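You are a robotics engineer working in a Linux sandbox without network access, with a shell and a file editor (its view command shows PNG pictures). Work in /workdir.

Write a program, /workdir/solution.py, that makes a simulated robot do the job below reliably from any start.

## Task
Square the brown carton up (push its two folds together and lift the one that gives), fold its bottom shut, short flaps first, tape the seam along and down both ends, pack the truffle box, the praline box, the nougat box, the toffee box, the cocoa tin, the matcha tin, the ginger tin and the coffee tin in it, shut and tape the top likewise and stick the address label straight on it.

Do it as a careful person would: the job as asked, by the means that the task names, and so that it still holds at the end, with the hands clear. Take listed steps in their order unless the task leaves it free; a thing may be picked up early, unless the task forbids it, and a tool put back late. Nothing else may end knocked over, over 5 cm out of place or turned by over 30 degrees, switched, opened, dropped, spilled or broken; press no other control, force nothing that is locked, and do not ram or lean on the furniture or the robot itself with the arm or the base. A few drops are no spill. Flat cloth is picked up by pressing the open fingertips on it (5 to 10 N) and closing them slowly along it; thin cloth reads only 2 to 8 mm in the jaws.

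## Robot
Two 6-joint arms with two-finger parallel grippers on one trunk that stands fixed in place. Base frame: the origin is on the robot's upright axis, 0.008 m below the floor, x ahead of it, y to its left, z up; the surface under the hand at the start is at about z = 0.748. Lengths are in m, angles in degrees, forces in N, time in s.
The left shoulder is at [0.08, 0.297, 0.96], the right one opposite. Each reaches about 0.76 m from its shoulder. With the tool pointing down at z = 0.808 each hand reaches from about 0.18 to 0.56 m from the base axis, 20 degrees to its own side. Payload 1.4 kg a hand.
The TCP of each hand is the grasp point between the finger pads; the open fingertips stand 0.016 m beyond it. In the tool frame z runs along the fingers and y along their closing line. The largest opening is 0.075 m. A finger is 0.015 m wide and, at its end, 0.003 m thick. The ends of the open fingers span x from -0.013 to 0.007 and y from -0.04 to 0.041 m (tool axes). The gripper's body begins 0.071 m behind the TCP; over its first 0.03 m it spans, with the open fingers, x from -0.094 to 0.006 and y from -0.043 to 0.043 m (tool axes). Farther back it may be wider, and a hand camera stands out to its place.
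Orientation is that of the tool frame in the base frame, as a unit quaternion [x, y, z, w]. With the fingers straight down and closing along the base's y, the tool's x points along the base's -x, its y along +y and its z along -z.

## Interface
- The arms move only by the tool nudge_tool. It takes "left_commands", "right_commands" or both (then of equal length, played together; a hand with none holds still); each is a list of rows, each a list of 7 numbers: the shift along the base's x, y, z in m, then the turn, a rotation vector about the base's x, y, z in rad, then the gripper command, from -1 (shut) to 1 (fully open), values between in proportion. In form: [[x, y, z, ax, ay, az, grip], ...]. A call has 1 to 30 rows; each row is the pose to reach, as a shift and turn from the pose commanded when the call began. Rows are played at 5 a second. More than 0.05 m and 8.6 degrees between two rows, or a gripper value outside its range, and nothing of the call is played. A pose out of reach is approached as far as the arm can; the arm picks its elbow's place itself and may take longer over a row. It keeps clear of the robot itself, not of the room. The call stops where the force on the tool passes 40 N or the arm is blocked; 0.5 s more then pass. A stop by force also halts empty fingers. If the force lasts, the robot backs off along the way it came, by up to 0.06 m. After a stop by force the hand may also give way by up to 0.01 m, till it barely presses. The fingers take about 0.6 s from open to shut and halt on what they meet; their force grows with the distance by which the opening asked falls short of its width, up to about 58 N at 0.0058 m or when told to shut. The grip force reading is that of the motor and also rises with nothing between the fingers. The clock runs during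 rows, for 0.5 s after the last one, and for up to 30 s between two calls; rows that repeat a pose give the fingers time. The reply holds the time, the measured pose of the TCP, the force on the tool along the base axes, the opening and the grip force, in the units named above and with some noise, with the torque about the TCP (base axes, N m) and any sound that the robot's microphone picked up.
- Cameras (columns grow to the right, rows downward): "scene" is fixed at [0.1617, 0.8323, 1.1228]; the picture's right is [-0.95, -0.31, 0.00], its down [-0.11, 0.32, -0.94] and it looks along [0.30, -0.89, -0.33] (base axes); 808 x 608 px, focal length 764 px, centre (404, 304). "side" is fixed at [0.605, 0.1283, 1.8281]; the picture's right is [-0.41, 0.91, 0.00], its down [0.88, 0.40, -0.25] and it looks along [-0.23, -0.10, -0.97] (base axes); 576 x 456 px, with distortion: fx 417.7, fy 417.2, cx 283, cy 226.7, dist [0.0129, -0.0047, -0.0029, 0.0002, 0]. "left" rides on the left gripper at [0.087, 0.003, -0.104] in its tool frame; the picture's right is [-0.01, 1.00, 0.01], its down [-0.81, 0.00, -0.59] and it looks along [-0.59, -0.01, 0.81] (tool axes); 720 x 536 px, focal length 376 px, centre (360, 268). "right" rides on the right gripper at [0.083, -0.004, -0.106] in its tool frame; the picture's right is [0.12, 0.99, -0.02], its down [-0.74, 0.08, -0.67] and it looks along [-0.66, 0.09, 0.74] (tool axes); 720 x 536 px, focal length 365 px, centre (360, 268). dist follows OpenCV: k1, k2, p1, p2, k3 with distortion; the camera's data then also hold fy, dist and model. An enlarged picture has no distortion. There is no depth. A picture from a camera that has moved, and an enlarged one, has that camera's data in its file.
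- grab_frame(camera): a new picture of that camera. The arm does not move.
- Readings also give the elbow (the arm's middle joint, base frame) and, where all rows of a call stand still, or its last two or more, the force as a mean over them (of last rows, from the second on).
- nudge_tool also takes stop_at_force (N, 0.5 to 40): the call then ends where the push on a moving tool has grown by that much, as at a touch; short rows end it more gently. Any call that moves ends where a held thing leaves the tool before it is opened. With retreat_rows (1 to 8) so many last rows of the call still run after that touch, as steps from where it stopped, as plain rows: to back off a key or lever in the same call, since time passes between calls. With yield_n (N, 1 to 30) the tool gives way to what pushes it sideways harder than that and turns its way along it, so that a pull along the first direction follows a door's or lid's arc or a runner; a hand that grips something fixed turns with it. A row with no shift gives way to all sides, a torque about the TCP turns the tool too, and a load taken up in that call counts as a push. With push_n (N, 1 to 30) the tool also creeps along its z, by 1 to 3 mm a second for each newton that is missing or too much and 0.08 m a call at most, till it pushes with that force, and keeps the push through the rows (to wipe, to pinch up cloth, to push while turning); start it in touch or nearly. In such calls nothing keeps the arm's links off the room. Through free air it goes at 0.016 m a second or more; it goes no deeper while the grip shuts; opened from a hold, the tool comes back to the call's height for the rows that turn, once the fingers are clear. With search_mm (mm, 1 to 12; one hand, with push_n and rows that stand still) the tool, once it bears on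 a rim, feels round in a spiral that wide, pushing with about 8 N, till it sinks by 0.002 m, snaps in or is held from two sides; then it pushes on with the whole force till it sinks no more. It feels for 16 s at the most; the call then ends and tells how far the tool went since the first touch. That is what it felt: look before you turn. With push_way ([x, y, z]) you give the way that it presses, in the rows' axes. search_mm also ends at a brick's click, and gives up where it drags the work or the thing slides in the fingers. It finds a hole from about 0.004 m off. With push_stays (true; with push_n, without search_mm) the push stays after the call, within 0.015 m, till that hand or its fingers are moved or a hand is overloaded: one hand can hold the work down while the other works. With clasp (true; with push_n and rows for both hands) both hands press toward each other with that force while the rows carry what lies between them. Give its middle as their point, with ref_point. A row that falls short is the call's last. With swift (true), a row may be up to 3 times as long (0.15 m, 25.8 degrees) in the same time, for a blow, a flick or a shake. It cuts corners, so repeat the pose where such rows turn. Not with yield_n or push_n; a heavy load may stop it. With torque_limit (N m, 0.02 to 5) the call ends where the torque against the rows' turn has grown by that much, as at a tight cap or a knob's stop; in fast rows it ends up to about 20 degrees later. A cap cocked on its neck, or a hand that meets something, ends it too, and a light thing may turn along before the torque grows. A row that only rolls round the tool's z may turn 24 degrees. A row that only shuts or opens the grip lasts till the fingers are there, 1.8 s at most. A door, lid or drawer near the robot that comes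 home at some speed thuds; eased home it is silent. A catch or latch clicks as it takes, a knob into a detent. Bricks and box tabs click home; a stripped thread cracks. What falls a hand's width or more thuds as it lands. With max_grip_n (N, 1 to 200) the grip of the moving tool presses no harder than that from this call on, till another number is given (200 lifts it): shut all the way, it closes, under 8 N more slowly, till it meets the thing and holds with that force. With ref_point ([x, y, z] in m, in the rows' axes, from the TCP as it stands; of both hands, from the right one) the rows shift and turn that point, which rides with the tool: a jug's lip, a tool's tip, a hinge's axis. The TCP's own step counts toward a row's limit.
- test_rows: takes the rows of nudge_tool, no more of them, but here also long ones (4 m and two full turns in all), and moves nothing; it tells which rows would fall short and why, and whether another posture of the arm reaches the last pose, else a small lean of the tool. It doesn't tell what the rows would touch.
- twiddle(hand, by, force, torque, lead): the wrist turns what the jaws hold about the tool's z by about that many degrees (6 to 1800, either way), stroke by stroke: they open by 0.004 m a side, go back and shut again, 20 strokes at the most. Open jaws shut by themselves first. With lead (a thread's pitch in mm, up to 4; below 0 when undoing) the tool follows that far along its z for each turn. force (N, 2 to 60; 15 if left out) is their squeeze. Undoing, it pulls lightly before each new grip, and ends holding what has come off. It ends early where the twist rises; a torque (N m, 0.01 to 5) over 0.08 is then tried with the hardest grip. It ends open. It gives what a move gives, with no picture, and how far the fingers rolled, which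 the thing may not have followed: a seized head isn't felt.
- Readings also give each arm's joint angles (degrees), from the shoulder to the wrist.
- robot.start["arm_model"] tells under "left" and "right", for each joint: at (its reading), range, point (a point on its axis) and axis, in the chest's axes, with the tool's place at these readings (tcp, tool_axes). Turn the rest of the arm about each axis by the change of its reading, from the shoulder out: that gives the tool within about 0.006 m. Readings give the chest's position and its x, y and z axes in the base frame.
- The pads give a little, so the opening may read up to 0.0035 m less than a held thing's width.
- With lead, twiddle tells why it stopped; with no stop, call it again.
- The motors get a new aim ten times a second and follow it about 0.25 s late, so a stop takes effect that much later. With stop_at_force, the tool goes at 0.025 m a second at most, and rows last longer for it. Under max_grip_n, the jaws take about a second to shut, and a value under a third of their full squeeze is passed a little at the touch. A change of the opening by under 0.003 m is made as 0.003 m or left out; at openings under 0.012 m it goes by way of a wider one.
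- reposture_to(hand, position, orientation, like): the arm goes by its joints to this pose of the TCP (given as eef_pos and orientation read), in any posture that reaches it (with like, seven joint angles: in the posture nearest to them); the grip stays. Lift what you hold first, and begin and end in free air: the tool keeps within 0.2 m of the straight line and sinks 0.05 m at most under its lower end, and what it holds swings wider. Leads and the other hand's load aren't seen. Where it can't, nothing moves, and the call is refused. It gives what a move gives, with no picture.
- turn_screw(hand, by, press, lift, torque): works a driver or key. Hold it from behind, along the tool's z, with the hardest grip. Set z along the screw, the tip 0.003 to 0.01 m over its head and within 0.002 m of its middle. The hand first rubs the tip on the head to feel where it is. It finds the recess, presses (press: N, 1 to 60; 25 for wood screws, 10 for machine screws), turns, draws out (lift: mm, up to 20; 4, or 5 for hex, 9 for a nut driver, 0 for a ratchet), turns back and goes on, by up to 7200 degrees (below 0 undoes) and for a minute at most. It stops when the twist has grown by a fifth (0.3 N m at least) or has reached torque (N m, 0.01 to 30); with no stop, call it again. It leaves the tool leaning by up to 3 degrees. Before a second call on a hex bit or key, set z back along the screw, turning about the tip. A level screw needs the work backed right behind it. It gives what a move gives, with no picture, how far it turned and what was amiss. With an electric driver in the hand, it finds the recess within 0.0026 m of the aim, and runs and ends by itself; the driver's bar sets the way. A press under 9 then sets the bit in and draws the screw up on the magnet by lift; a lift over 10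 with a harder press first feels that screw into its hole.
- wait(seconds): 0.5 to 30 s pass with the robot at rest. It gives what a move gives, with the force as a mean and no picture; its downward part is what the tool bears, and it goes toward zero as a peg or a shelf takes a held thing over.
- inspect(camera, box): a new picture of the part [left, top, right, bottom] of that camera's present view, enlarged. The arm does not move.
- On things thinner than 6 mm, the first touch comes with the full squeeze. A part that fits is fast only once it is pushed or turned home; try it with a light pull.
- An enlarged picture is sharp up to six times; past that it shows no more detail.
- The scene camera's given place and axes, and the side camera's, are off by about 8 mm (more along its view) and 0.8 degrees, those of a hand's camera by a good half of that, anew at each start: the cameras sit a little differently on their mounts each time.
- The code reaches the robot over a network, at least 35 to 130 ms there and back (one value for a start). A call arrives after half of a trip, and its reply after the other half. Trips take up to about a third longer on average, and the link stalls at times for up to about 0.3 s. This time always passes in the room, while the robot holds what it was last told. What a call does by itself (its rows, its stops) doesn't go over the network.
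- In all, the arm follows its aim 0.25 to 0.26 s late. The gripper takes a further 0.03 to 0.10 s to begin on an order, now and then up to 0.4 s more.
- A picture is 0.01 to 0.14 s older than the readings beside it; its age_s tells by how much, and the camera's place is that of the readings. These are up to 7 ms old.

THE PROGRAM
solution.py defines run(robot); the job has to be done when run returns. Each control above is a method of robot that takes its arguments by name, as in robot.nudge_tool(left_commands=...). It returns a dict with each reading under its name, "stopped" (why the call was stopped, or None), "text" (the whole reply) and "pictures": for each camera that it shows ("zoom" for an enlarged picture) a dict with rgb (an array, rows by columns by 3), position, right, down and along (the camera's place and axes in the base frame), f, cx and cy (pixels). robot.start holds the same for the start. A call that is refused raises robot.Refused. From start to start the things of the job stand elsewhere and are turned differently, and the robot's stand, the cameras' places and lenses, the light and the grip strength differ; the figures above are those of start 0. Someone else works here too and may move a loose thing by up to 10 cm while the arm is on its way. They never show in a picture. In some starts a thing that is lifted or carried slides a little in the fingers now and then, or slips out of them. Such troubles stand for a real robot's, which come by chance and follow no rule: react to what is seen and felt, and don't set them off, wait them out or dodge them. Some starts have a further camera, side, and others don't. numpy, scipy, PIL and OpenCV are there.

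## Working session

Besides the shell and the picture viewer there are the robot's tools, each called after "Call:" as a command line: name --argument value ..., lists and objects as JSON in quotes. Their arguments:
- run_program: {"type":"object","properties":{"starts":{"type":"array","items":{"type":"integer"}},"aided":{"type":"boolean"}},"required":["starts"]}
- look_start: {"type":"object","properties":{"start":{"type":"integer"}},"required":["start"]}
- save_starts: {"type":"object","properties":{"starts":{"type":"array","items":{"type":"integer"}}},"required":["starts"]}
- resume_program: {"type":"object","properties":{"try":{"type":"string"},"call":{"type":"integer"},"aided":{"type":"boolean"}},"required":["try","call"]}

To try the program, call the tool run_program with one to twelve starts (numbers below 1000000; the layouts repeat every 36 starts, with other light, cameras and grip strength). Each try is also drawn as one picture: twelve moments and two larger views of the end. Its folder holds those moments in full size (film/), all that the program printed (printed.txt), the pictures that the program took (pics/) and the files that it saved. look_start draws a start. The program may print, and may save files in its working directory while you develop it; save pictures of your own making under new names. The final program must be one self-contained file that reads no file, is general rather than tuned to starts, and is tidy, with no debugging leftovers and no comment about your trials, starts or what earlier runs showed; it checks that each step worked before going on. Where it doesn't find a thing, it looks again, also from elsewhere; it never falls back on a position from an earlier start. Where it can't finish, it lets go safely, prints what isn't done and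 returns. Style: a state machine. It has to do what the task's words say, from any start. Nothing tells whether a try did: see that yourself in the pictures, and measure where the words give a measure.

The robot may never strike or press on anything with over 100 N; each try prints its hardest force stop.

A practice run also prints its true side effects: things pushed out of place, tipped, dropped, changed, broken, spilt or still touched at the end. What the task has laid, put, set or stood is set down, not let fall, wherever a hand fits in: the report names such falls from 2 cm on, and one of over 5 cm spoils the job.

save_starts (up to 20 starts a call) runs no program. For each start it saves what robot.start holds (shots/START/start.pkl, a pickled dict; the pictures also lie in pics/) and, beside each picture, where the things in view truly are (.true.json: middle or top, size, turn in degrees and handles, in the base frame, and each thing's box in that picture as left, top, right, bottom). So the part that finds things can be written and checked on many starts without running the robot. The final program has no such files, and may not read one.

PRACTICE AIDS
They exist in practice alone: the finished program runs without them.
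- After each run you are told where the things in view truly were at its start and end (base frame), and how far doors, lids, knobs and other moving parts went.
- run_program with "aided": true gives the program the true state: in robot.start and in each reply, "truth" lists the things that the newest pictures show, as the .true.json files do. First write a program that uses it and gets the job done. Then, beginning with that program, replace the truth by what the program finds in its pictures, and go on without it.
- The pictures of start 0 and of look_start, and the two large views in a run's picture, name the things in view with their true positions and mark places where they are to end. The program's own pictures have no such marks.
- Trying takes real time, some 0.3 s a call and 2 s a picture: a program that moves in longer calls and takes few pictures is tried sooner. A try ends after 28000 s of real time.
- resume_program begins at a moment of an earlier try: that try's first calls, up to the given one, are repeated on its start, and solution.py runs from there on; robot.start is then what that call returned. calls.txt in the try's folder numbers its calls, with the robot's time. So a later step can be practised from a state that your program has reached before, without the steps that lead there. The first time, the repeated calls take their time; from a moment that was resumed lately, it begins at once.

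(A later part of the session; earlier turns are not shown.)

```bash
cd /workdir; cat src/90_work.py
```

```text
# ---------------------------------------------------------------- working on the carton

FLOOR = BOARD - WALL
PLACES = [(Box, x, y, FLOOR) for x in (-.033, .033) for y in (.02, -.02)] + [(Tin, x, 0, FLOOR) for x in (-.033, .033)] + [
    (Tin, 0, y, FLOOR + Good.HEIGHT) for y in (.039, -.039)]
PACKING_RANGE, SHUTTING_RANGE = ((.42, .05), -120), (((.43, -.125), -47), ((.475, -.125), -47))


def tilts(place):
    """The tilts of the hand at which it fits between the short flaps, with a good at this place."""
    return (7, 9, 11) if place[1] else (-8, -4)


class Worker(Mover):
    """Squares, folds, tapes, tips, packs and labels."""

    # where the work is done

    def either(self, plan, carton, least=0.):
        return finest(plan.best(arm, carton.pose, self.surroundings(), None, least) for arm in self.arms)

    def holding(self, carton, grip=gun_grip(True)):
        """The left hand's steps while the gun goes along: it holds the flaps shut, then the carton steady."""
        hand = np.vstack([hand_balls(.02), self.gun.balls(grip.inv())])
        return [plan.best(self.left, carton.pose, self.fixed(), Step(1, self.right, [rolling(grip, *k).within(carton.pose) for k in part], hand).swept)
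                for plan, part in ((shutting_plan(), TAPING[:4]), (dab_plan(*STEADY), TAPING[3:]))]

    def fit_for_taping(self, carton, least=0.):
        merit = self.room_for(carton)
        if merit > least:
            merit = min(merit, taping_plan().best(self.right, carton.pose, self.fixed(), None, least).merit)
        return min(merit, *(step.merit for step in self.holding(carton))) if merit > least else merit

    def fit_for_shutting(self, carton, least=0.):
        """How well the hands can fold and tape a carton that stands like this."""
        merit = self.fit_for_taping(carton, least)
        for plan in [*map(edge_plan, ENDS + SIDES), *map(squeeze_plan, ENDS)]:
            if merit > least:
                merit = min(merit, self.either(plan, carton, least).merit)
        return merit

    def packing(self, carton, place, tilt, least=0.):
        return packing_plan(tilt, *place[1:], place[0] is Box).best(self.left, carton.pose, self.surroundings(), None, least)

    def fit_for_packing(self, carton, least=0.):
        merit = self.room_for(carton)
        for place in PLACES:
            if merit > least:
                merit = min(merit, finest(self.packing(carton, place, tilt, least / 2.5) for tilt in tilts(place)).merit * 2.5)
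        return merit

    def work_place(self, carton, packing):
        """The best place for the carton to be shut in, or packed in. It is best amid the range that the arms allow."""
        fitness, (middle, usual), (far, turn) = (self.fit_for_packing, PACKING_RANGE, (2, 600)) if packing else (
            self.fit_for_shutting, SHUTTING_RANGE[carton.closed], (.25, 40))
        others, choices = np.vstack([self.gun.balls(self.gun.pose)[::4, :3]] + [good.pose.p for good in self.goods if not good.packed]), []
        for foot, change in product(self.grid((.28, .58), (-.22, .3), .015), np.linspace(-1, 1, 9) * (40 if packing else 12)):
            crowd = (Block(flat(foot, usual + change), (LONG / 2, SHORT / 2, 1)).distance(others) < .05).sum()
            choices.append((1 - .05 * crowd - norm(foot[:2] - middle) / far - abs(change) / turn, (foot, usual + change)))
        place = pick_best(choices, lambda place, least: fitness(carton.placed(*place), least), .6)
        check(place, 'there is no place to work on the carton')
        return carton.placed(*place)

    # squaring

    def squaring(self, blocks):
        """Both hands' steps, and the carton as it will lie after them."""
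        carton = self.carton
        fold = carton.pose @ (vec(-LONG / 2, 0, -WALL / 2) - heading(carton.corner) * SHORT / 2)
        base, start = flat((*fold[:2], self.table.z), carton.pose.yaw), round(carton.corner) if carton.corner > 6 else 2
        options = [[squaring_plan(arm.side, off, start).best(arm, base, self.table.blocks(.011) + blocks[1:]) for arm in self.arms]
                   for off in (0, -.02, .02, -.035, .035)]
        return (max(options, key=lambda steps: round(min(step.merit for step in steps) * 4 + .4)),
                carton.changed(None, 75).placed(base @ (X * .18), base.yaw, True))

    def course(self):
        """The room that it takes to square the flat carton, stand it up and work on it."""
        steps, carton = self.squaring(self.fixed())
        check(min(step.merit for step in steps) > 0, 'the hands do not reach the folds')
        parts = [*steps, carton]
        while carton.lying:
            carton, steps, stages = self.next_rest(carton, self.places[0])
            parts += steps + stages
            check(len(parts) < 25, 'there is no way to stand the carton up')
        for a, b in zip([carton] + self.places, self.places):
            parts += [between(a.facing(b.pose.yaw), b, share) for share in (.25, .5, .75, 1)]
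        return np.vstack([zone_of(*parts, wider=.012), [(*self.feeder.pose @ (-X * far), .03) for far in (.05, .09, .13)]])

    def open_up(self, harder):
        """Push the two folds together, lift the right one, and bend the walls over so that they stay up."""
        carton, (left, right) = self.carton, self.arms
        steps, opened = self.squaring(self.fixed())
        check(min(step.merit for step in steps) > 0, 'the hands do not reach the folds')
        self.make_room(zone_of(*steps))
        self.approach(*steps, opening=0)
        self.confirm_carton()
        ways = {step.arm: step.aims for step in steps}
        if carton.corner < 6:
            self.go({arm: (way[1] + Z * (self.table.z - (way[1].pose @ way[1].at)[2] - .004)).exerting(-Z * 4)
                     for arm, way in ways.items()}, speed=.03, hold=2)
            ways = {arm: [aim + Z * ((arm.pose @ arm.aim.at)[2] - self.table.z) for aim in way] for arm, way in ways.items()}
        self.go({arm: way[1] for arm, way in ways.items()}, speed=.03, hold=1)
        self.settle(left, right, tolerance=.001)
        along = carton.pose.R[:, 0]
        self.go({arm: way[2].exerting() + along * arm.side * .006 for arm, way in ways.items()}, speed=.03, hold=1)
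        for first, last, share in ((2, 3, .35), (2, 4, harder), (4, 7, 1)):
            self.go({arm: [aim.exerting(aim.force * share) for aim in way[first:last]] for arm, way in ways.items()}, speed=.035, hold=1)
            if abs((left.lag() - right.lag()) @ along) > .025:
                self.go({arm: [aim.exerting() for aim in way[last - 1::-1]] for arm, way in ways.items()}, speed=.05)
                raise Trouble('the folds did not give')
        self.go({arm: way[7:] for arm, way in ways.items()}, speed=.045, hold=15)
        self.go({right: [*ways[right][:-len(BENDING) - 1:-1], ways[right][-len(BENDING)] + along * .1]}, speed=.04)
        self.carton, self.likely = opened, [carton, opened.changed(None, 35).placed(opened.foot, carton.pose.yaw, True)]
        self.back_off({left: -left.aim.pose.R[:, 2] * .03, right: Z * .05})

    def shearing(self, target, sides, shift, turn, least=0.):
        """Both hands' steps that shear the tube past square by two flaps and bring it back to a target, and its stages."""
        carton, steps = self.carton, []
        over, last = (139, 94) if carton.corner < 90 else (75, 87)
        start, end = (np.r_[k.foot, k.pose.yaw, corner] for k, corner in ((carton, carton.corner), (target, last)))
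        middle = np.r_[end[:3] + shift, end[3] + turn, over]
        stages = [carton.changed(None, k[4]).placed(k[:3], k[3]) for k in (start, *np.linspace(start, middle, 5), *np.linspace(middle, end, 4)[1:])]
        merit, model = min(map(self.room_for, stages[3:])) * 2, Carton(corner=round(carton.corner))
        for arm, side in zip(self.arms, sides):
            if merit <= least:
                return [Step()], stages
            frames = [stage.hinge(side)[0] @ model.hinge(side)[0].inv() for stage in stages]
            other = Step(1, self.left, steps[0].aims[:2], steps[0].hand).swept if steps else None
            steps.append(pinch_plan(side, model.corner, (0,) * 8).best(arm, frames, self.surroundings(), other, least))
            merit = min(merit, steps[-1].merit)
        steps[0].merit = min(merit, ease(gap_between(*(step.balls for step in steps)).min())) if merit > 0 else merit
        return steps, stages

    def true_up(self, target):
        """Bend the standing tube's creases till it stays square, and set it at a target. Tells whether the hands could."""
        choices = [(1 - math.hypot(x, y) * 2 - abs(turn + 30) / 300, (sides, vec(x, y, 0), turn)) for sides, x, y, turn in product(
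            (('back', 'right'), ('back', 'front'), ('left', 'right'), ('left', 'front')), (-.04, 0, .04), (-.04, 0, .04), (0, -15, -30, -45))]
        choice = pick_best(choices, lambda choice, least: self.shearing(target, *choice, least)[0][0].merit, .7)
        if not choice:
            return False
        steps, stages = self.shearing(target, *choice)
        self.make_room(zone_of(*steps, *stages))
        self.pinch(*steps)
        self.carton, self.likely = stages[-1], [self.carton]
        self.go({step.arm: step.aims[2:6] for step in steps}, speed=.07, spin=25, hold=5)
        self.go({step.arm: step.aims[6:] for step in steps}, speed=.06, spin=20, hold=2)
        self.unpinch(*self.arms)
        return True

    # folding

    def bend(self, side):
        """Press a flap down by its free edge."""
        carton = self.carton
        step = self.either(edge_plan(side, round(carton.folds[side])), carton)
        check(step.merit > 0, f'the hands cannot get at the {side} flap')
        arm, (above, first, *way) = step.arm, step.aims
        self.approach(step, opening=0)
        self.confirm_carton()
        self.go({arm: first.exerting(-Z * 2)}, speed=.03, hold=1)
        self.carton, self.likely = carton.changed(**{side: 65 if side in ENDS else 45}), [carton, carton.changed(**{side: 25})]
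        jammed = False
        for i, aim in enumerate(way):
            lag = arm.lag()
            jammed = lag[2] < -.016 and i < len(way) - 3
            if jammed:
                break
            lag[2] *= i > 2
            arm.correct(.8 * lag)
            self.go({arm: aim}, speed=.05, hold=1)
        arm.bias = np.zeros(6)
        self.go({arm: [arm.aim.exerting(), arm.aim.exerting() + Z * (above.pose.p[2] - arm.aim.pose.p[2])]}, speed=.045)
        return not jammed

    def crease(self, side, opening):
        """Squeeze a short flap against its wall, so that it stays down."""
        step = self.either(squeeze_plan(side), self.carton)
        check(step.merit > 0, f'the hands cannot get at the {side} flap')
        arm, aims = step.arm, step.aims
        self.approach(step, opening=Arm.FULL)
        self.confirm_carton()
        self.go({arm: aims[1:3]}, speed=.05, hold=1)
        check(norm(arm.lag()) < .02, f'the jaws do not get over the {side} wall')
        for width in (.05, .03, opening, opening):
            self.go({arm: aims[3].exerting(opening=width)}, hold=3, max_grip_n=200)
        self.go({arm: [aim.exerting(opening=Arm.FULL) for aim in aims[2::-1]]}, speed=.035)
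        self.carton, self.likely = self.carton.changed(**{side: 93}), [self.carton]

    # taping

    def press_roller(self, x, z, pitch, force):
        """Roll the gun to a point of the seam, pressing. The left hand pushes back against it."""
        carton, (left, right) = self.carton, self.arms
        aim = rolling(right.grip, x, z, pitch, force).within(carton.pose)
        backing = left.aim.exerting(Z * left.aim.force[2] - aim.force * (.5, .5, 0))
        stopped = self.go({right: aim, left: backing}, speed=.04, hold=1)
        lag = right.lag()
        astray = lag - unit(aim.force) * (lag @ unit(aim.force))
        check(not stopped and norm(astray) < .022 and norm(lag) < .03, 'the roller left its course')
        right.correct(astray * .5)

    def float_roller(self, pitch, *points):
        """Lead the roller through points close to the carton."""
        arm = self.right
        aims = [rolling(arm.grip, x, z, pitch).within(self.carton.pose) for x, z in points]
        self.go({arm: aims, self.left: self.left.aim.exerting(Z * self.left.aim.force[2])}, speed=.04, hold=1)
        for _ in range(4):
            if norm(arm.lag()) < .003:
                return
            arm.correct(arm.lag())
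            self.play({arm: [arm.aim] * 2})
        check(norm(arm.lag()) < .008, 'the roller does not get round the edge')

    def roll_tape(self):
        """With the gun in the right hand: hold the long flaps shut and tape up one end, along the seam and down the other."""
        carton, (left, right), wide, high = self.carton, self.arms, AT_WALL + .005, ON_TOP + .004
        hold, steady = self.holding(carton, right.grip)
        check(min(hold.merit, steady.merit) > 0, 'the left hand cannot hold the flaps down')
        self.move(right, rolling(right.grip, *TAPING[0]).within(carton.pose).pose)
        right.busy = True
        self.approach(hold, opening=Arm.FULL)
        self.confirm_carton()
        self.go({left: hold.aims[1:]}, speed=.04, hold=2)
        check(left.lag()[2] > -.012, 'the long flaps do not shut')
        self.carton, self.likely = carton.changed(**SHUT), [carton]
        self.float_roller(10, (wide, -.058))
        for z in (-.058, -.042, -.025, -.008):
            self.press_roller(AT_WALL, z, 10, -X * 5.5)
        self.float_roller(10, (wide, -.008), (wide, .01), (.122, high), (.104, high))
        for point in ((.104, ON_TOP, 10), TAPING[3]):
            self.press_roller(*point, -Z * 6)
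        self.back_off({left: Z * .03})
        self.dab(steady.aims[0], 18)
        for point in (*TAPING[4:6], (-.08, ON_TOP, -42), TAPING[6]):
            self.press_roller(*point, -Z * 6)
        self.float_roller(-55, (-.1, high), (-.122, high), (-wide, .012))
        self.float_roller(-55, (-wide, -.01))
        for z in (-.01, -.026, -.042, -.058, -.072):
            self.press_roller(-AT_WALL, z, -55, X * 6)
        self.cut_tape()
        self.back_off({left: Z * .03})
        self.move(left, raised(left, 45))
        self.back_off({right: Z * .08})
        right.busy = False

    def cut_tape(self):
        """Tip the gun onto its blade, and draw it away till the tape has parted."""
        self.heard = []
        for pitch, force in ((-47, 5), (-41, 6), (-40, 8), (-39, 10), (-38, 11)):
            if 'snap' not in self.heard:
                self.press_roller(-AT_WALL, -.072, pitch, X * force)
        self.float_roller(-40, (-AT_WALL - .03, -.072))

    def dab(self, aim, force):
        """The left fingertips come down on a point and press."""
        self.travel({self.left: aim.pose + Z * .015}, self.blocks(), 0, .012)
        self.settle(self.left)
        self.go({self.left: [aim.exerting(-Z * 2), aim.exerting(-Z * force)]}, speed=.04, hold=2)

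    # turning the carton over

    def tipping(self, start, goal, least=0.):
        """Both hands' steps to lift the carton by two points off its middle and lay it on its side."""
        first, last = start.pose @ PIVOT, goal.pose @ vec(0, -PIVOT[1], -WALL - PIVOT[2])
        tall, ahead = math.hypot(SHORT / 2 + BOARD - PIVOT[1], WALL + FLAP + PIVOT[2]), -goal.pose.R[:, 2]
        foot = vec(*last[:2], self.table.z) - ahead * tall * .45
        points = [first, vec(*first[:2], self.table.z + tall + .004), foot + Z * (tall + .01)]
        points += [foot + tall * (Z * cos(a) + ahead * sin(a)) - Z * .004 for a in (5, 15, 27)] + [last - Z * .003]
        frames = [flat(point, (goal if i > 1 else start).pose.yaw) for i, point in enumerate(points)]
        return [pivot_plan(arm.side).best(arm, frames, self.surroundings(), None, least) for arm in self.arms]

    def tip_over(self, target):
        """Lay the carton, which stands on its open flaps, on its side with those toward the robot, or first slide it round for that."""
        start, model = self.carton, Carton(closed=True)

        def merit(choice, least):
            goal = model.placed(*choice, True)
            value = self.room_for(goal)
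            if value > least:
                value = min(value, *(step.merit for step in self.tipping(start, goal, least)))
            if value > least:
                value = min(value, self.fit_for_standing(goal, target, least))
            return value

        choices = [(1 - norm(foot - start.foot) * 2 - abs(turn) / 250, (foot + heading(start.pose.yaw + turn + 90) * .04, start.pose.yaw + turn))
                   for foot in self.grid((.3, .6), (-.2, .2), .03) for turn in range(-75, 16, 15)]
        choice = pick_best(choices, merit, .65)
        if start.pose.yaw > -60 and (not choice or merit(choice, 0) < .4):
            return self.slide(self.sliding_goal(start, lambda goal, _: (start.pose.yaw - goal.pose.yaw) / 50))
        check(choice, 'there is no room to turn the carton over')
        goal = model.placed(*choice, True)
        steps = self.tipping(start, goal)
        self.make_room(zone_of(goal, start.placed((start.foot + goal.foot) / 2, (start.pose.yaw + choice[1]) / 2)))
        inward = {step.arm: [step.arm.side * (goal if i > 1 else start).pose.R[:, 0] for i in range(7)] for step in steps}
        self.approach(*(Step(1, step.arm, [step.aims[0] + inward[step.arm][0] * -.02]) for step in steps), opening=0)
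        self.confirm_carton()
        self.go({step.arm: [step.aims[0], step.aims[0].exerting(inward[step.arm][0] * 8)] for step in steps}, speed=.04, hold=2)
        self.carton, self.likely = goal, [start]
        self.go({step.arm: [aim.exerting(way * 8 + Z * .45) for aim, way in zip(step.aims, inward[step.arm])] for step in steps},
                speed=.05, spin=15, hold=2)
        self.go({step.arm: [step.aims[-1], step.aims[-1] + inward[step.arm][-1] * -.025] for step in steps}, speed=.04)

    # packing

    def stow(self, good, place, tilt):
        """Put a good in its place in the carton. A box is then pushed against the long wall."""
        arm, step = self.left, self.packing(self.carton, place, tilt)
        self.take_good(good, self.picking(good, tilt, OFF_MIDDLE))
        self.lift(arm)
        self.approach(step)
        check(arm.width > good.WIDTHS[0], f'the {good.name} slipped from the jaws')
        thought, self.carton = self.carton, self.confirm_carton()
        aims = [aim.within(self.carton.pose @ thought.pose.inv()) for aim in step.aims]
        self.lower(Step(1, arm, aims[:5], step.hand))
        self.release(arm, arm.width + .012)
        good.packed = True
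        self.go({arm: aims[5]}, speed=.06)
        if isinstance(good, Box):
            self.go({arm: [aims[5].exerting(opening=0), aims[6]]}, speed=.06, hold=2)
            self.settle(arm, tolerance=.003, tries=1)
            self.go({arm: aims[7:]}, speed=.05, hold=1)
            self.settle(arm, tries=1)
            self.play({arm: [arm.aim.exerting(opening=opening) for opening in (.015, .03, .045, .055, .06, .06, .06, .05)]})
        self.go({arm: aims[3::-1]})

    # labelling

    def labelling(self, carton, least=0.):
        """A merit; the steps that take the label, lay it on a long flap and hold it there; its place on the carton and in the jaws."""
        blocks, best = self.surroundings(), (least,)
        for skew, turn in product(range(-60, 31, 15), (1, -1)):
            take = label_plan(skew * turn, turn, False).best(self.right, self.feeder.pose + Z * (Feeder.HEIGHT + .002), blocks + carton.blocks())
            worth = min(take.merit * 1.4, 1) * (1.6 - abs(skew) / 200)
            for place in (flat((0, y, BOARD), yaw) for y, yaw in product((-.04, .04), (180, 0)) if worth > 0):
                lay = label_plan(skew * turn, turn, True).best(self.right, carton.pose @ place, blocks + carton.blocks(SIDES), None, best[0] / worth)
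                if lay.merit > 0:
                    hold = dab_plan(tuple((place @ (X * .035))[:2].round(3))).best(self.left, carton.pose, blocks, lay.swept)
                    if worth * min(lay.merit, hold.merit) > best[0]:
                        best = worth * min(lay.merit, hold.merit), take, lay, hold, place, label_grip(skew * turn, turn, 0, 0)
        return best

    def take_label(self, step):
        arm = self.right
        self.approach(step, opening=.036)
        slip = self.confirm(self.feeder, arm)
        near, there, *off = (aim.within(slip) for aim in step.aims)
        self.go({arm: near}, speed=.04, hold=1)
        self.settle(arm)
        self.go({arm: there}, speed=.04, hold=1)
        check(norm(arm.lag()) < .008, 'the jaws do not get onto the label')
        self.settle(arm, tries=2)
        self.play({arm: [there.exerting(opening=opening) for opening in (.028, .02, .012, 0, 0, 0, 0)]}, max_grip_n=200)
        self.go({arm: off}, speed=.04, hold=1)

    def stick_label(self, take, lay, hold, place, grip):
        """Take the label from its feeder, lay it on the carton and press it down."""
        left, right = self.arms
        if not right.held:
            self.take_label(take)
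            right.held, right.grip = Label('label'), grip
        self.move(right, lay.aims[0].pose + Z * .02)
        self.go({right: lay.aims[0]}, speed=.04, hold=1)
        self.settle(right)
        self.go({right: lay.aims[1:-3]}, speed=.03, hold=1)
        right.held, right.busy = None, True
        self.dab(hold.aims[0], 6)
        self.jaws(right, .012, hold=3)
        self.go({right: lay.aims[-3:]}, speed=.03)
        left.busy, right.busy = True, False
        self.move(right, raised(right, -35))
        left.busy = False
        for along in (.018, 0, -.018, -.038):
            self.back_off({left: Z * .025})
            press = dab_plan(tuple((place @ (X * along))[:2].round(3))).best(left, self.carton.pose, self.surroundings())
            check(press.merit > 0, 'the hand cannot press the label down')
            self.dab(press.aims[0], 6)
        self.back_off({left: Z * .025})
```

```bash
cd /workdir; cat src/91_job.py; cat dev/spy.py
```

```text
# ---------------------------------------------------------------- the job

class Job(Worker):
    """The state machine. Each state does one step, or finds it done, and names the next state."""
    STEPS = ('squaring the carton', 'folding its bottom', 'taping its bottom', 'packing the goods', 'folding its top',
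             'taping its top', 'sticking the label on', 'putting the tape gun back')

    def __init__(self, robot):
        super().__init__(robot)
        self.state, self.done, self.visits, self.failures = 'survey', 0, Counter(), Counter()
        self.creased, self.jams = set(), 0

    def observe(self):
        likely, self.likely = self.likely, []
        return self.see_carton(*likely)

    @property
    def place(self):
        """Where the carton is to stand for the step at hand."""
        return self.places[np.clip(self.done - 2, 0, 2)]

    def set_right(self, fitness):
        """Slide the carton back to its place if it has strayed too far. Tells whether it had."""
        strayed = fitness(self.carton) < .35 * fitness(self.place)
        if strayed:
            if self.right.held:
                self.lay_gun(self.gun.pose)
            self.slide(self.carton.placed(self.place.foot, self.place.pose.yaw))
            self.observe()
        return strayed

    def survey(self):
        views = self.calibrate()
        missing = [thing for thing in [self.card, self.feeder, self.gun, *self.goods] if not self.find(thing, views)]
        for thing in missing:
            arm = self.left if isinstance(thing, Good) else self.right
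            if thing is not self.card:
                self.search(thing, arm, self.carton.foot + vec(.05, arm.side * .33, 0))
        return 'prepare'

    def prepare(self):
        """While the carton lies flat, put the gun and the goods out of the way of the work."""
        self.places = [self.work_place(Carton(closed=closed), packing) for closed, packing in ((False, False), (True, True), (True, False))]
        zone = self.course()
        self.reserved = np.vstack([zone, zone_of(*self.places, wider=.06)])
        if self.make_room(zone):
            return 'prepare'
        if not self.gun_turned:
            self.turn_gun(zone)
        return 'square'

    def square(self):
        carton = self.observe()
        if not carton.lying or carton.corner > 45:
            return 'stand'
        self.open_up(1 + .25 * min(self.failures['square', 0], 2))
        return 'square'

    def stand(self):
        """Bring the carton upright and square to where it can be shut."""
        carton = self.carton
        if carton.lying and carton.corner < 45:
            return 'square'
        if not carton.lying and abs(carton.corner - 90) < 6 and self.fit_for_shutting(carton) > .5 * self.fit_for_shutting(self.place):
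            self.done, self.creased, self.jams = max(self.done, 1), set(), 0
            return 'fold'
        if carton.lying or carton.closed or not self.true_up(self.place):
            self.carry_toward(self.place)
        self.observe()
        return 'stand'

    def fold(self):
        carton = self.carton
        if carton.lying:
            return 'stand'
        if self.set_right(self.fit_for_shutting):
            return 'fold'
        standing = [side for side, fold in carton.folds.items() if fold < (45 if side in ENDS else 32)]
        fresh = [side for side in ENDS if side not in self.creased and side not in standing]
        if standing and standing[0] in ENDS:
            self.bend(standing[0])
        elif fresh:
            self.crease(fresh[0], .012 if carton.closed or self.jams else .017)
            self.creased.add(fresh[0])
        elif not standing:
            self.done = 5 if carton.closed else 2
            return 'tape'
        elif not self.bend(standing[0]):
            self.creased, self.jams = set(), self.jams + 1
        self.observe()
        return 'fold'

    def tape(self):
        if self.set_right(self.fit_for_taping):
            return 'tape'
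        if not self.right.held:
            self.make_room(zone_of(taping_plan().best(self.right, self.carton.pose, self.fixed())))
            if self.gun_step(self.gun.pose, True).merit <= 0:
                self.turn_gun()
            self.take_gun(True)
        self.roll_tape()
        carton = self.observe()
        check(min(carton.folds[side] for side in SIDES) > 78, 'the tape does not hold the flaps')
        self.done = 6 if carton.closed else 3
        return 'lay_gun_down'

    def lay_gun_down(self):
        if self.right.held:
            self.lay_gun(self.gun.pose)
        return 'label' if self.carton.closed else 'gather'

    def gather(self):
        """Fetch the far goods while the carton is not in the arm's way."""
        far = [good for good in self.by_distance(self.goods) if norm((good.pose.p - self.left.chain.base)[:2]) > .52]
        if not far:
            return 'turn_over'
        self.shift_good(far[0], zone_of(self.place, wider=.02))
        return 'gather'

    def turn_over(self):
        if self.observe().closed:
            return 'set_up'
        self.tip_over(self.place)
        return 'turn_over'

    def set_up(self):
        """Bring the carton, open end up, to where it can be packed."""
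        if not self.carton.lying and self.fit_for_packing(self.carton) > .65 * self.fit_for_packing(self.place):
            return 'pack'
        self.carry_toward(self.place)
        self.observe()
        return 'set_up'

    def pack(self):
        waiting = [good for good in self.goods if not good.packed]
        if not waiting:
            self.done = 4
            self.observe()
            return 'stand'
        place = PLACES[-len(waiting)]
        goods = self.by_distance(good for good in waiting if isinstance(good, place[0]))
        merits = {tilt: self.packing(self.carton, place, tilt).merit for tilt in tilts(place)}
        if max(merits.values()) <= 0:
            return 'set_up'
        choices = [(merit, (good, tilt)) for tilt, merit in merits.items() if merit > .6 * max(merits.values()) for good in goods]
        choice = pick_best(choices, lambda choice, least: self.picking(*choice, OFF_MIDDLE, least=max(least, .3)).merit)
        if choice:
            self.stow(choice[0], place, choice[1])
        else:
            self.shift_good(goods[0])
        return 'pack'

    def return_gun(self):
        if norm(self.gun.pose.p - self.gun_home.p) < .04 and angle(self.gun.pose.R, self.gun_home.R) < 23:
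            self.done = 8
            return 'clear_hands'
        pose, merit = self.home_for_gun(self.carton)
        if merit > .3:
            self.take_gun(False)
            self.lay_gun(pose)
            self.confirm(self.gun, self.right)
        else:
            self.slide(self.sliding_goal(self.observe(), lambda goal, _: self.home_for_gun(goal)[1] * 1.5))
            self.observe()
        return 'return_gun'

    def label(self):
        merit, *how = self.labelling(self.observe())
        if merit < (.1 if self.visits['label', self.done] > 2 else .4):
            self.slide(self.sliding_goal(self.carton, lambda goal, least: self.labelling(goal, least)[0]))
            return 'label'
        self.stick_label(*how)
        carton, label = self.observe(), Label('label')
        check(label.refine(self.views, carton.pose @ how[3]), 'the label is not on the carton')
        if abs(wrap(label.pose.yaw - carton.pose.yaw, 180)) > 8:
            print('The label is stuck on askew.')
        self.done = 7
        return 'return_gun'

    def clear_hands(self):
        self.travel({arm: raised(arm, arm.side * 30) for arm in self.arms}, self.blocks(), Arm.FULL)
        return None

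    def recover(self):
        """Take all force off, let go of what is not carried, and draw back."""
        for arm in self.arms:
            arm.aim, arm.bias, arm.busy = Aim(arm.pose), np.zeros(6), False
            if arm.held and arm.width < arm.held.WIDTHS[0]:
                arm.held = None
        self.go({arm: arm.aim.exerting(opening=None if arm.held else min(arm.width + .02, Arm.FULL)) for arm in self.arms}, hold=2)
        for arm in self.arms:
            start, rise = arm.aim.pose, max(TABLE_ABOUT + .22 - arm.aim.pose.p[2], 0)
            way = list(takewhile(lambda pose: arm.reach(pose) > 0, (start.back(.02) + Z * z for z in np.linspace(0, rise, 9))))
            if way and rise:
                self.go({arm: way}, speed=.07)
        if self.left.held:
            self.set_good_aside()
        if self.table:
            self.observe()

    def step(self):
        key = self.state, self.done
        self.visits[key] += 1
        try:
            self.state = getattr(self, self.state)()
        except Trouble as trouble:
            print(f'{self.state}: {trouble}')
            self.failures[key] += 1
            self.recover()
        check(self.failures[key] < 6 and self.visits[key] < 30, 'no headway')

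    def run(self):
        try:
            while self.state:
                self.step()
        except Trouble as trouble:
            print(f'Stopped in the state {self.state}: {trouble}')
        if self.done < len(self.STEPS):
            print('Not done:', ', '.join(self.STEPS[self.done:]))


def run(robot):
    Job(robot).run()


# ================================================================ development layer
import glob, io, os, pickle, time, traceback
np.set_printoptions(precision=3, suppress=True, linewidth=170)


def dumps(x):
    class P(pickle.Pickler):
        def persistent_id(s, o):
            if isinstance(o, type) and globals().get(o.__name__) is o and o.__name__ != 'Counter':
                return o.__name__
            if isinstance(o, Colour):
                return next((k for k in ('BROWN', 'RED', 'AMBER', 'NAVY', 'DARK', 'WHITE', 'CREAM') if globals()[k] is o), None)
    f = io.BytesIO(); P(f, 4).dump(x); return f.getvalue()


def load(path):
    class U(pickle.Unpickler):
        def persistent_load(s, k): return globals()[k]
    return U(open(path, 'rb')).load()


shout = print
if '__file__' not in globals() or 'dev' not in __file__:
    def print(*a, **k): shout(*a, file=open('log.txt', 'a'))


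def mm(v): return '(' + ','.join('%.0f' % (k * 1e3) for k in v) + ')'


class Spy(Job):
    LOUD = ()

    def __init__(s, robot):
        s.n, s.truth, s.G, s.t, s.cpu = 0, {}, Pose(), 0, time.process_time()
        s.note(robot.start)
        super().__init__(robot)

    def note(s, r):
        s.t = r.get('time', s.t)
        s.truth.update({t['name']: dict(t, n=s.n) for t in r.get('truth') or []})

    def call(s, name, **k):
        s.n += 1
        r = super().call(name, **k); s.note(r)
        if name == 'nudge_tool':
            s.extra += [l for l in r['text'].split('\n') if not (l.startswith(('left_', 'right_', 'chest', 'time', 'stops so far')) or 'joints allow' in l)]
            open('truths.pkl', 'ab').write(pickle.dumps((s.n, s.truth, [(a.q, a.width, a.force, a.nominal.solve(Pose(a.command.p + k[a.name + '_commands'][-1][:3], Rotation.from_rotvec(k[a.name + '_commands'][-1][3:6]).as_matrix() @ a.command.R))[0] + a.errors[:6] if a.name + '_commands' in k else None, a.bias) for a in s.arms])))
        return r

    def play(s, rows, **k):
        s.extra = []
        stopped = super().play(rows, **k)
        who = [f.name for f in traceback.extract_stack()[:-1] if f.name not in ('play', 'go', 'call', 'follow', 'move', 'approach')][-2:]
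        line = '#%d %.0fs %s ' % (s.n, s.t, '.'.join(who)) + ' '.join(
            '%s%s e%s F%s w%.0f' % (a.name[0], mm(a.pose @ a.aim.at - Z * (s.table.z if s.table else 0)), mm(-a.lag()), mm(a.force / 1e3), a.width * 1e3)
            for a in rows) + ' | ' + s.carton_truth() + (' !! %s %s' % (stopped or '', s.extra) if s.extra or stopped else '')
        open('trace.txt', 'a').write(line + '\n')
        if stopped or any('rip' not in e for e in s.extra): print('  !!', s.n, '.'.join(who), stopped, [e[:90] for e in s.extra])
        return stopped

    def true_carton(s):
        T, c = s.truth, s.carton
        if c is None or 'brown carton back wall' not in T: return None
        middle = s.G @ ((vec(*T['brown carton']['centre']) + T['brown carton back wall']['centre']) / 2)
        flaps = [t for k, t in T.items() if k.endswith('flap')]
        yaw = c.pose.yaw + wrap(T['brown carton']['yaw'] + s.G.yaw - c.pose.yaw, 180)
        c = c.placed(vec(*middle[:2], s.table.z), yaw, c.lying)
        near = {k: min(flaps, key=lambda t: norm(s.G @ vec(*t['pivot']) - c.hinge(k)[0].p)) for k in c.folds}
        return middle, yaw, T['brown carton']['tilt'], T['brown carton left wall']['now'], {k: t['now'] for k, t in near.items()}, near

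    def carton_truth(s):
        try:
            middle, yaw, tilt, corner, folds, _ = s.true_carton()
            return 'T%s y%.0f t%.0f c%.0f f%s' % (mm(middle - Z * s.table.z), yaw, tilt, corner, '/'.join('%.0f' % f for f in folds.values()))
        except Exception:
            return ''

    def look(s, arm=None):
        view = super().look(arm); view.name = '%d%s' % (s.n, arm.name[0] if arm else 's')
        d = dict(view.__dict__, rgb=cv2.imencode('.png', view.rgb, [cv2.IMWRITE_PNG_COMPRESSION, 1])[1], arm=arm and arm.name)
        os.makedirs('v', exist_ok=True); open('v/%s.pkl' % view.name, 'wb').write(dumps((d, s.truth)))
        return view

    def calibrate(s):
        views = super().calibrate()
        t = s.truth.get('brown carton')
        if t:
            s.G = flat(s.carton.foot, s.carton.pose.yaw) @ flat((vec(*t['centre']) + s.truth['brown carton back wall']['centre']) / 2 * (1, 1, 0) + Z * t['foot_top_z'][0], t['yaw']).inv()
            print('gauge', mm(s.G @ s.carton.foot - s.carton.foot), '%.1f' % s.G.yaw)
        return views

    def true_pose(s, thing):
        t = s.truth.get({'tape gun': 'red tape gun', 'label feeder': 'address label'}.get(thing.name, thing.name))
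        return t and flat(s.G @ vec(*t['centre']), t.get('yaw', 0) + s.G.yaw + 90 * (thing is s.feeder))

    def compare(s, thing, limit=0):
        t = s.true_pose(thing)
        if t and thing.pose:
            d, a = (thing.pose.p - t.p)[:2], 0 if isinstance(thing, Tin) else wrap(thing.pose.yaw - t.yaw, 90 if isinstance(thing, Box) else 360)
            if norm(d) > limit or abs(a) > limit * 1e3: print('  #%d %s off %s %.0f' % (s.n, thing.name, mm(d), a))

    def find(s, thing, views):
        r = super().find(thing, views)
        s.compare(thing, .008) if r else print('  not found', thing.name)
        return r

    def confirm(s, thing, arm):
        try: return super().confirm(thing, arm)
        finally: s.compare(thing, .004)

    def fit_carton(s, views, guess):
        share, c = super().fit_carton(views, guess)
        open('fits.pkl', 'ab').write(dumps(([v.name for v in views], guess, s.table.z, s.G, s.truth, s.state)))
        s.fitted = max(getattr(s, 'fitted', (0, 0, 0)), (s.n, share, c), key=lambda k: k[:2])
        return share, c

    def seen(s, tag):
        _, share, c = s.fitted
        print('  #%d %s %.2f %s y%.0f %s c%.0f f%s | %s' % (s.n, tag, share, mm(c.middle - Z * s.table.z), c.pose.yaw, 'LY' if c.lying else 'UP', c.corner,
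                                                          '/'.join('%.0f' % f for f in c.folds.values()), s.carton_truth()))

    def see_carton(s, *others):
        try: return super().see_carton(*others)
        finally: s.seen('see')

    def confirm_carton(s, *a):
        try: return super().confirm_carton(*a)
        except Trouble:
            s.seen('CONF'); raise

    def course(s):
        print('  places', [mm(p.foot[:2]) + '%.0f' % p.pose.yaw for p in s.places]); return super().course()

    def step(s):
        was = s.state
        super().step(); s.keep()
        print('= %s -> %s #%d %.0fs cpu%.0f' % (was, s.state, s.n, s.t, time.process_time() - s.cpu), flush=True)
        if UNTIL(s): s.state = None

    def keep(s):
        robot, s.robot = s.robot, None
        open('s%d.pkl' % s.n, 'wb').write(dumps(s)); s.robot = robot
        open('index.txt', 'a').write('%d %.2f %.4f %.4f\n' % (s.n, s.t, *s.left.read_pose.p[:2]))


def resumed(robot):
    r = robot.start
    for path in sorted(glob.glob('/workdir/runs/*/index.txt'), reverse=True):
        for l in open(path):
            n, t, x, y = map(float, l.split())
            if abs(t - r['time']) < 8 and abs(x - r['left_eef_pos'][0]) + abs(y - r['left_eef_pos'][1]) < .015 and n == RESUME:
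                job = load(os.path.dirname(path) + '/s%d.pkl' % n); job.robot, job.cpu = robot, time.process_time(); job.note(r); job.heard = []; [a.read(r) for a in job.arms]
                print('resumed', path[14:-10], n)
                return job
    raise Exception('no state')


def run(robot):
    job = resumed(robot) if robot.start['time'] > 1 else Spy(robot)
    HOOK(job)
    job.run()
    shout('done', job.done, dict(job.failures), job.n)


def HOOK(job): pass
def UNTIL(job): return False
RESUME = 0
```

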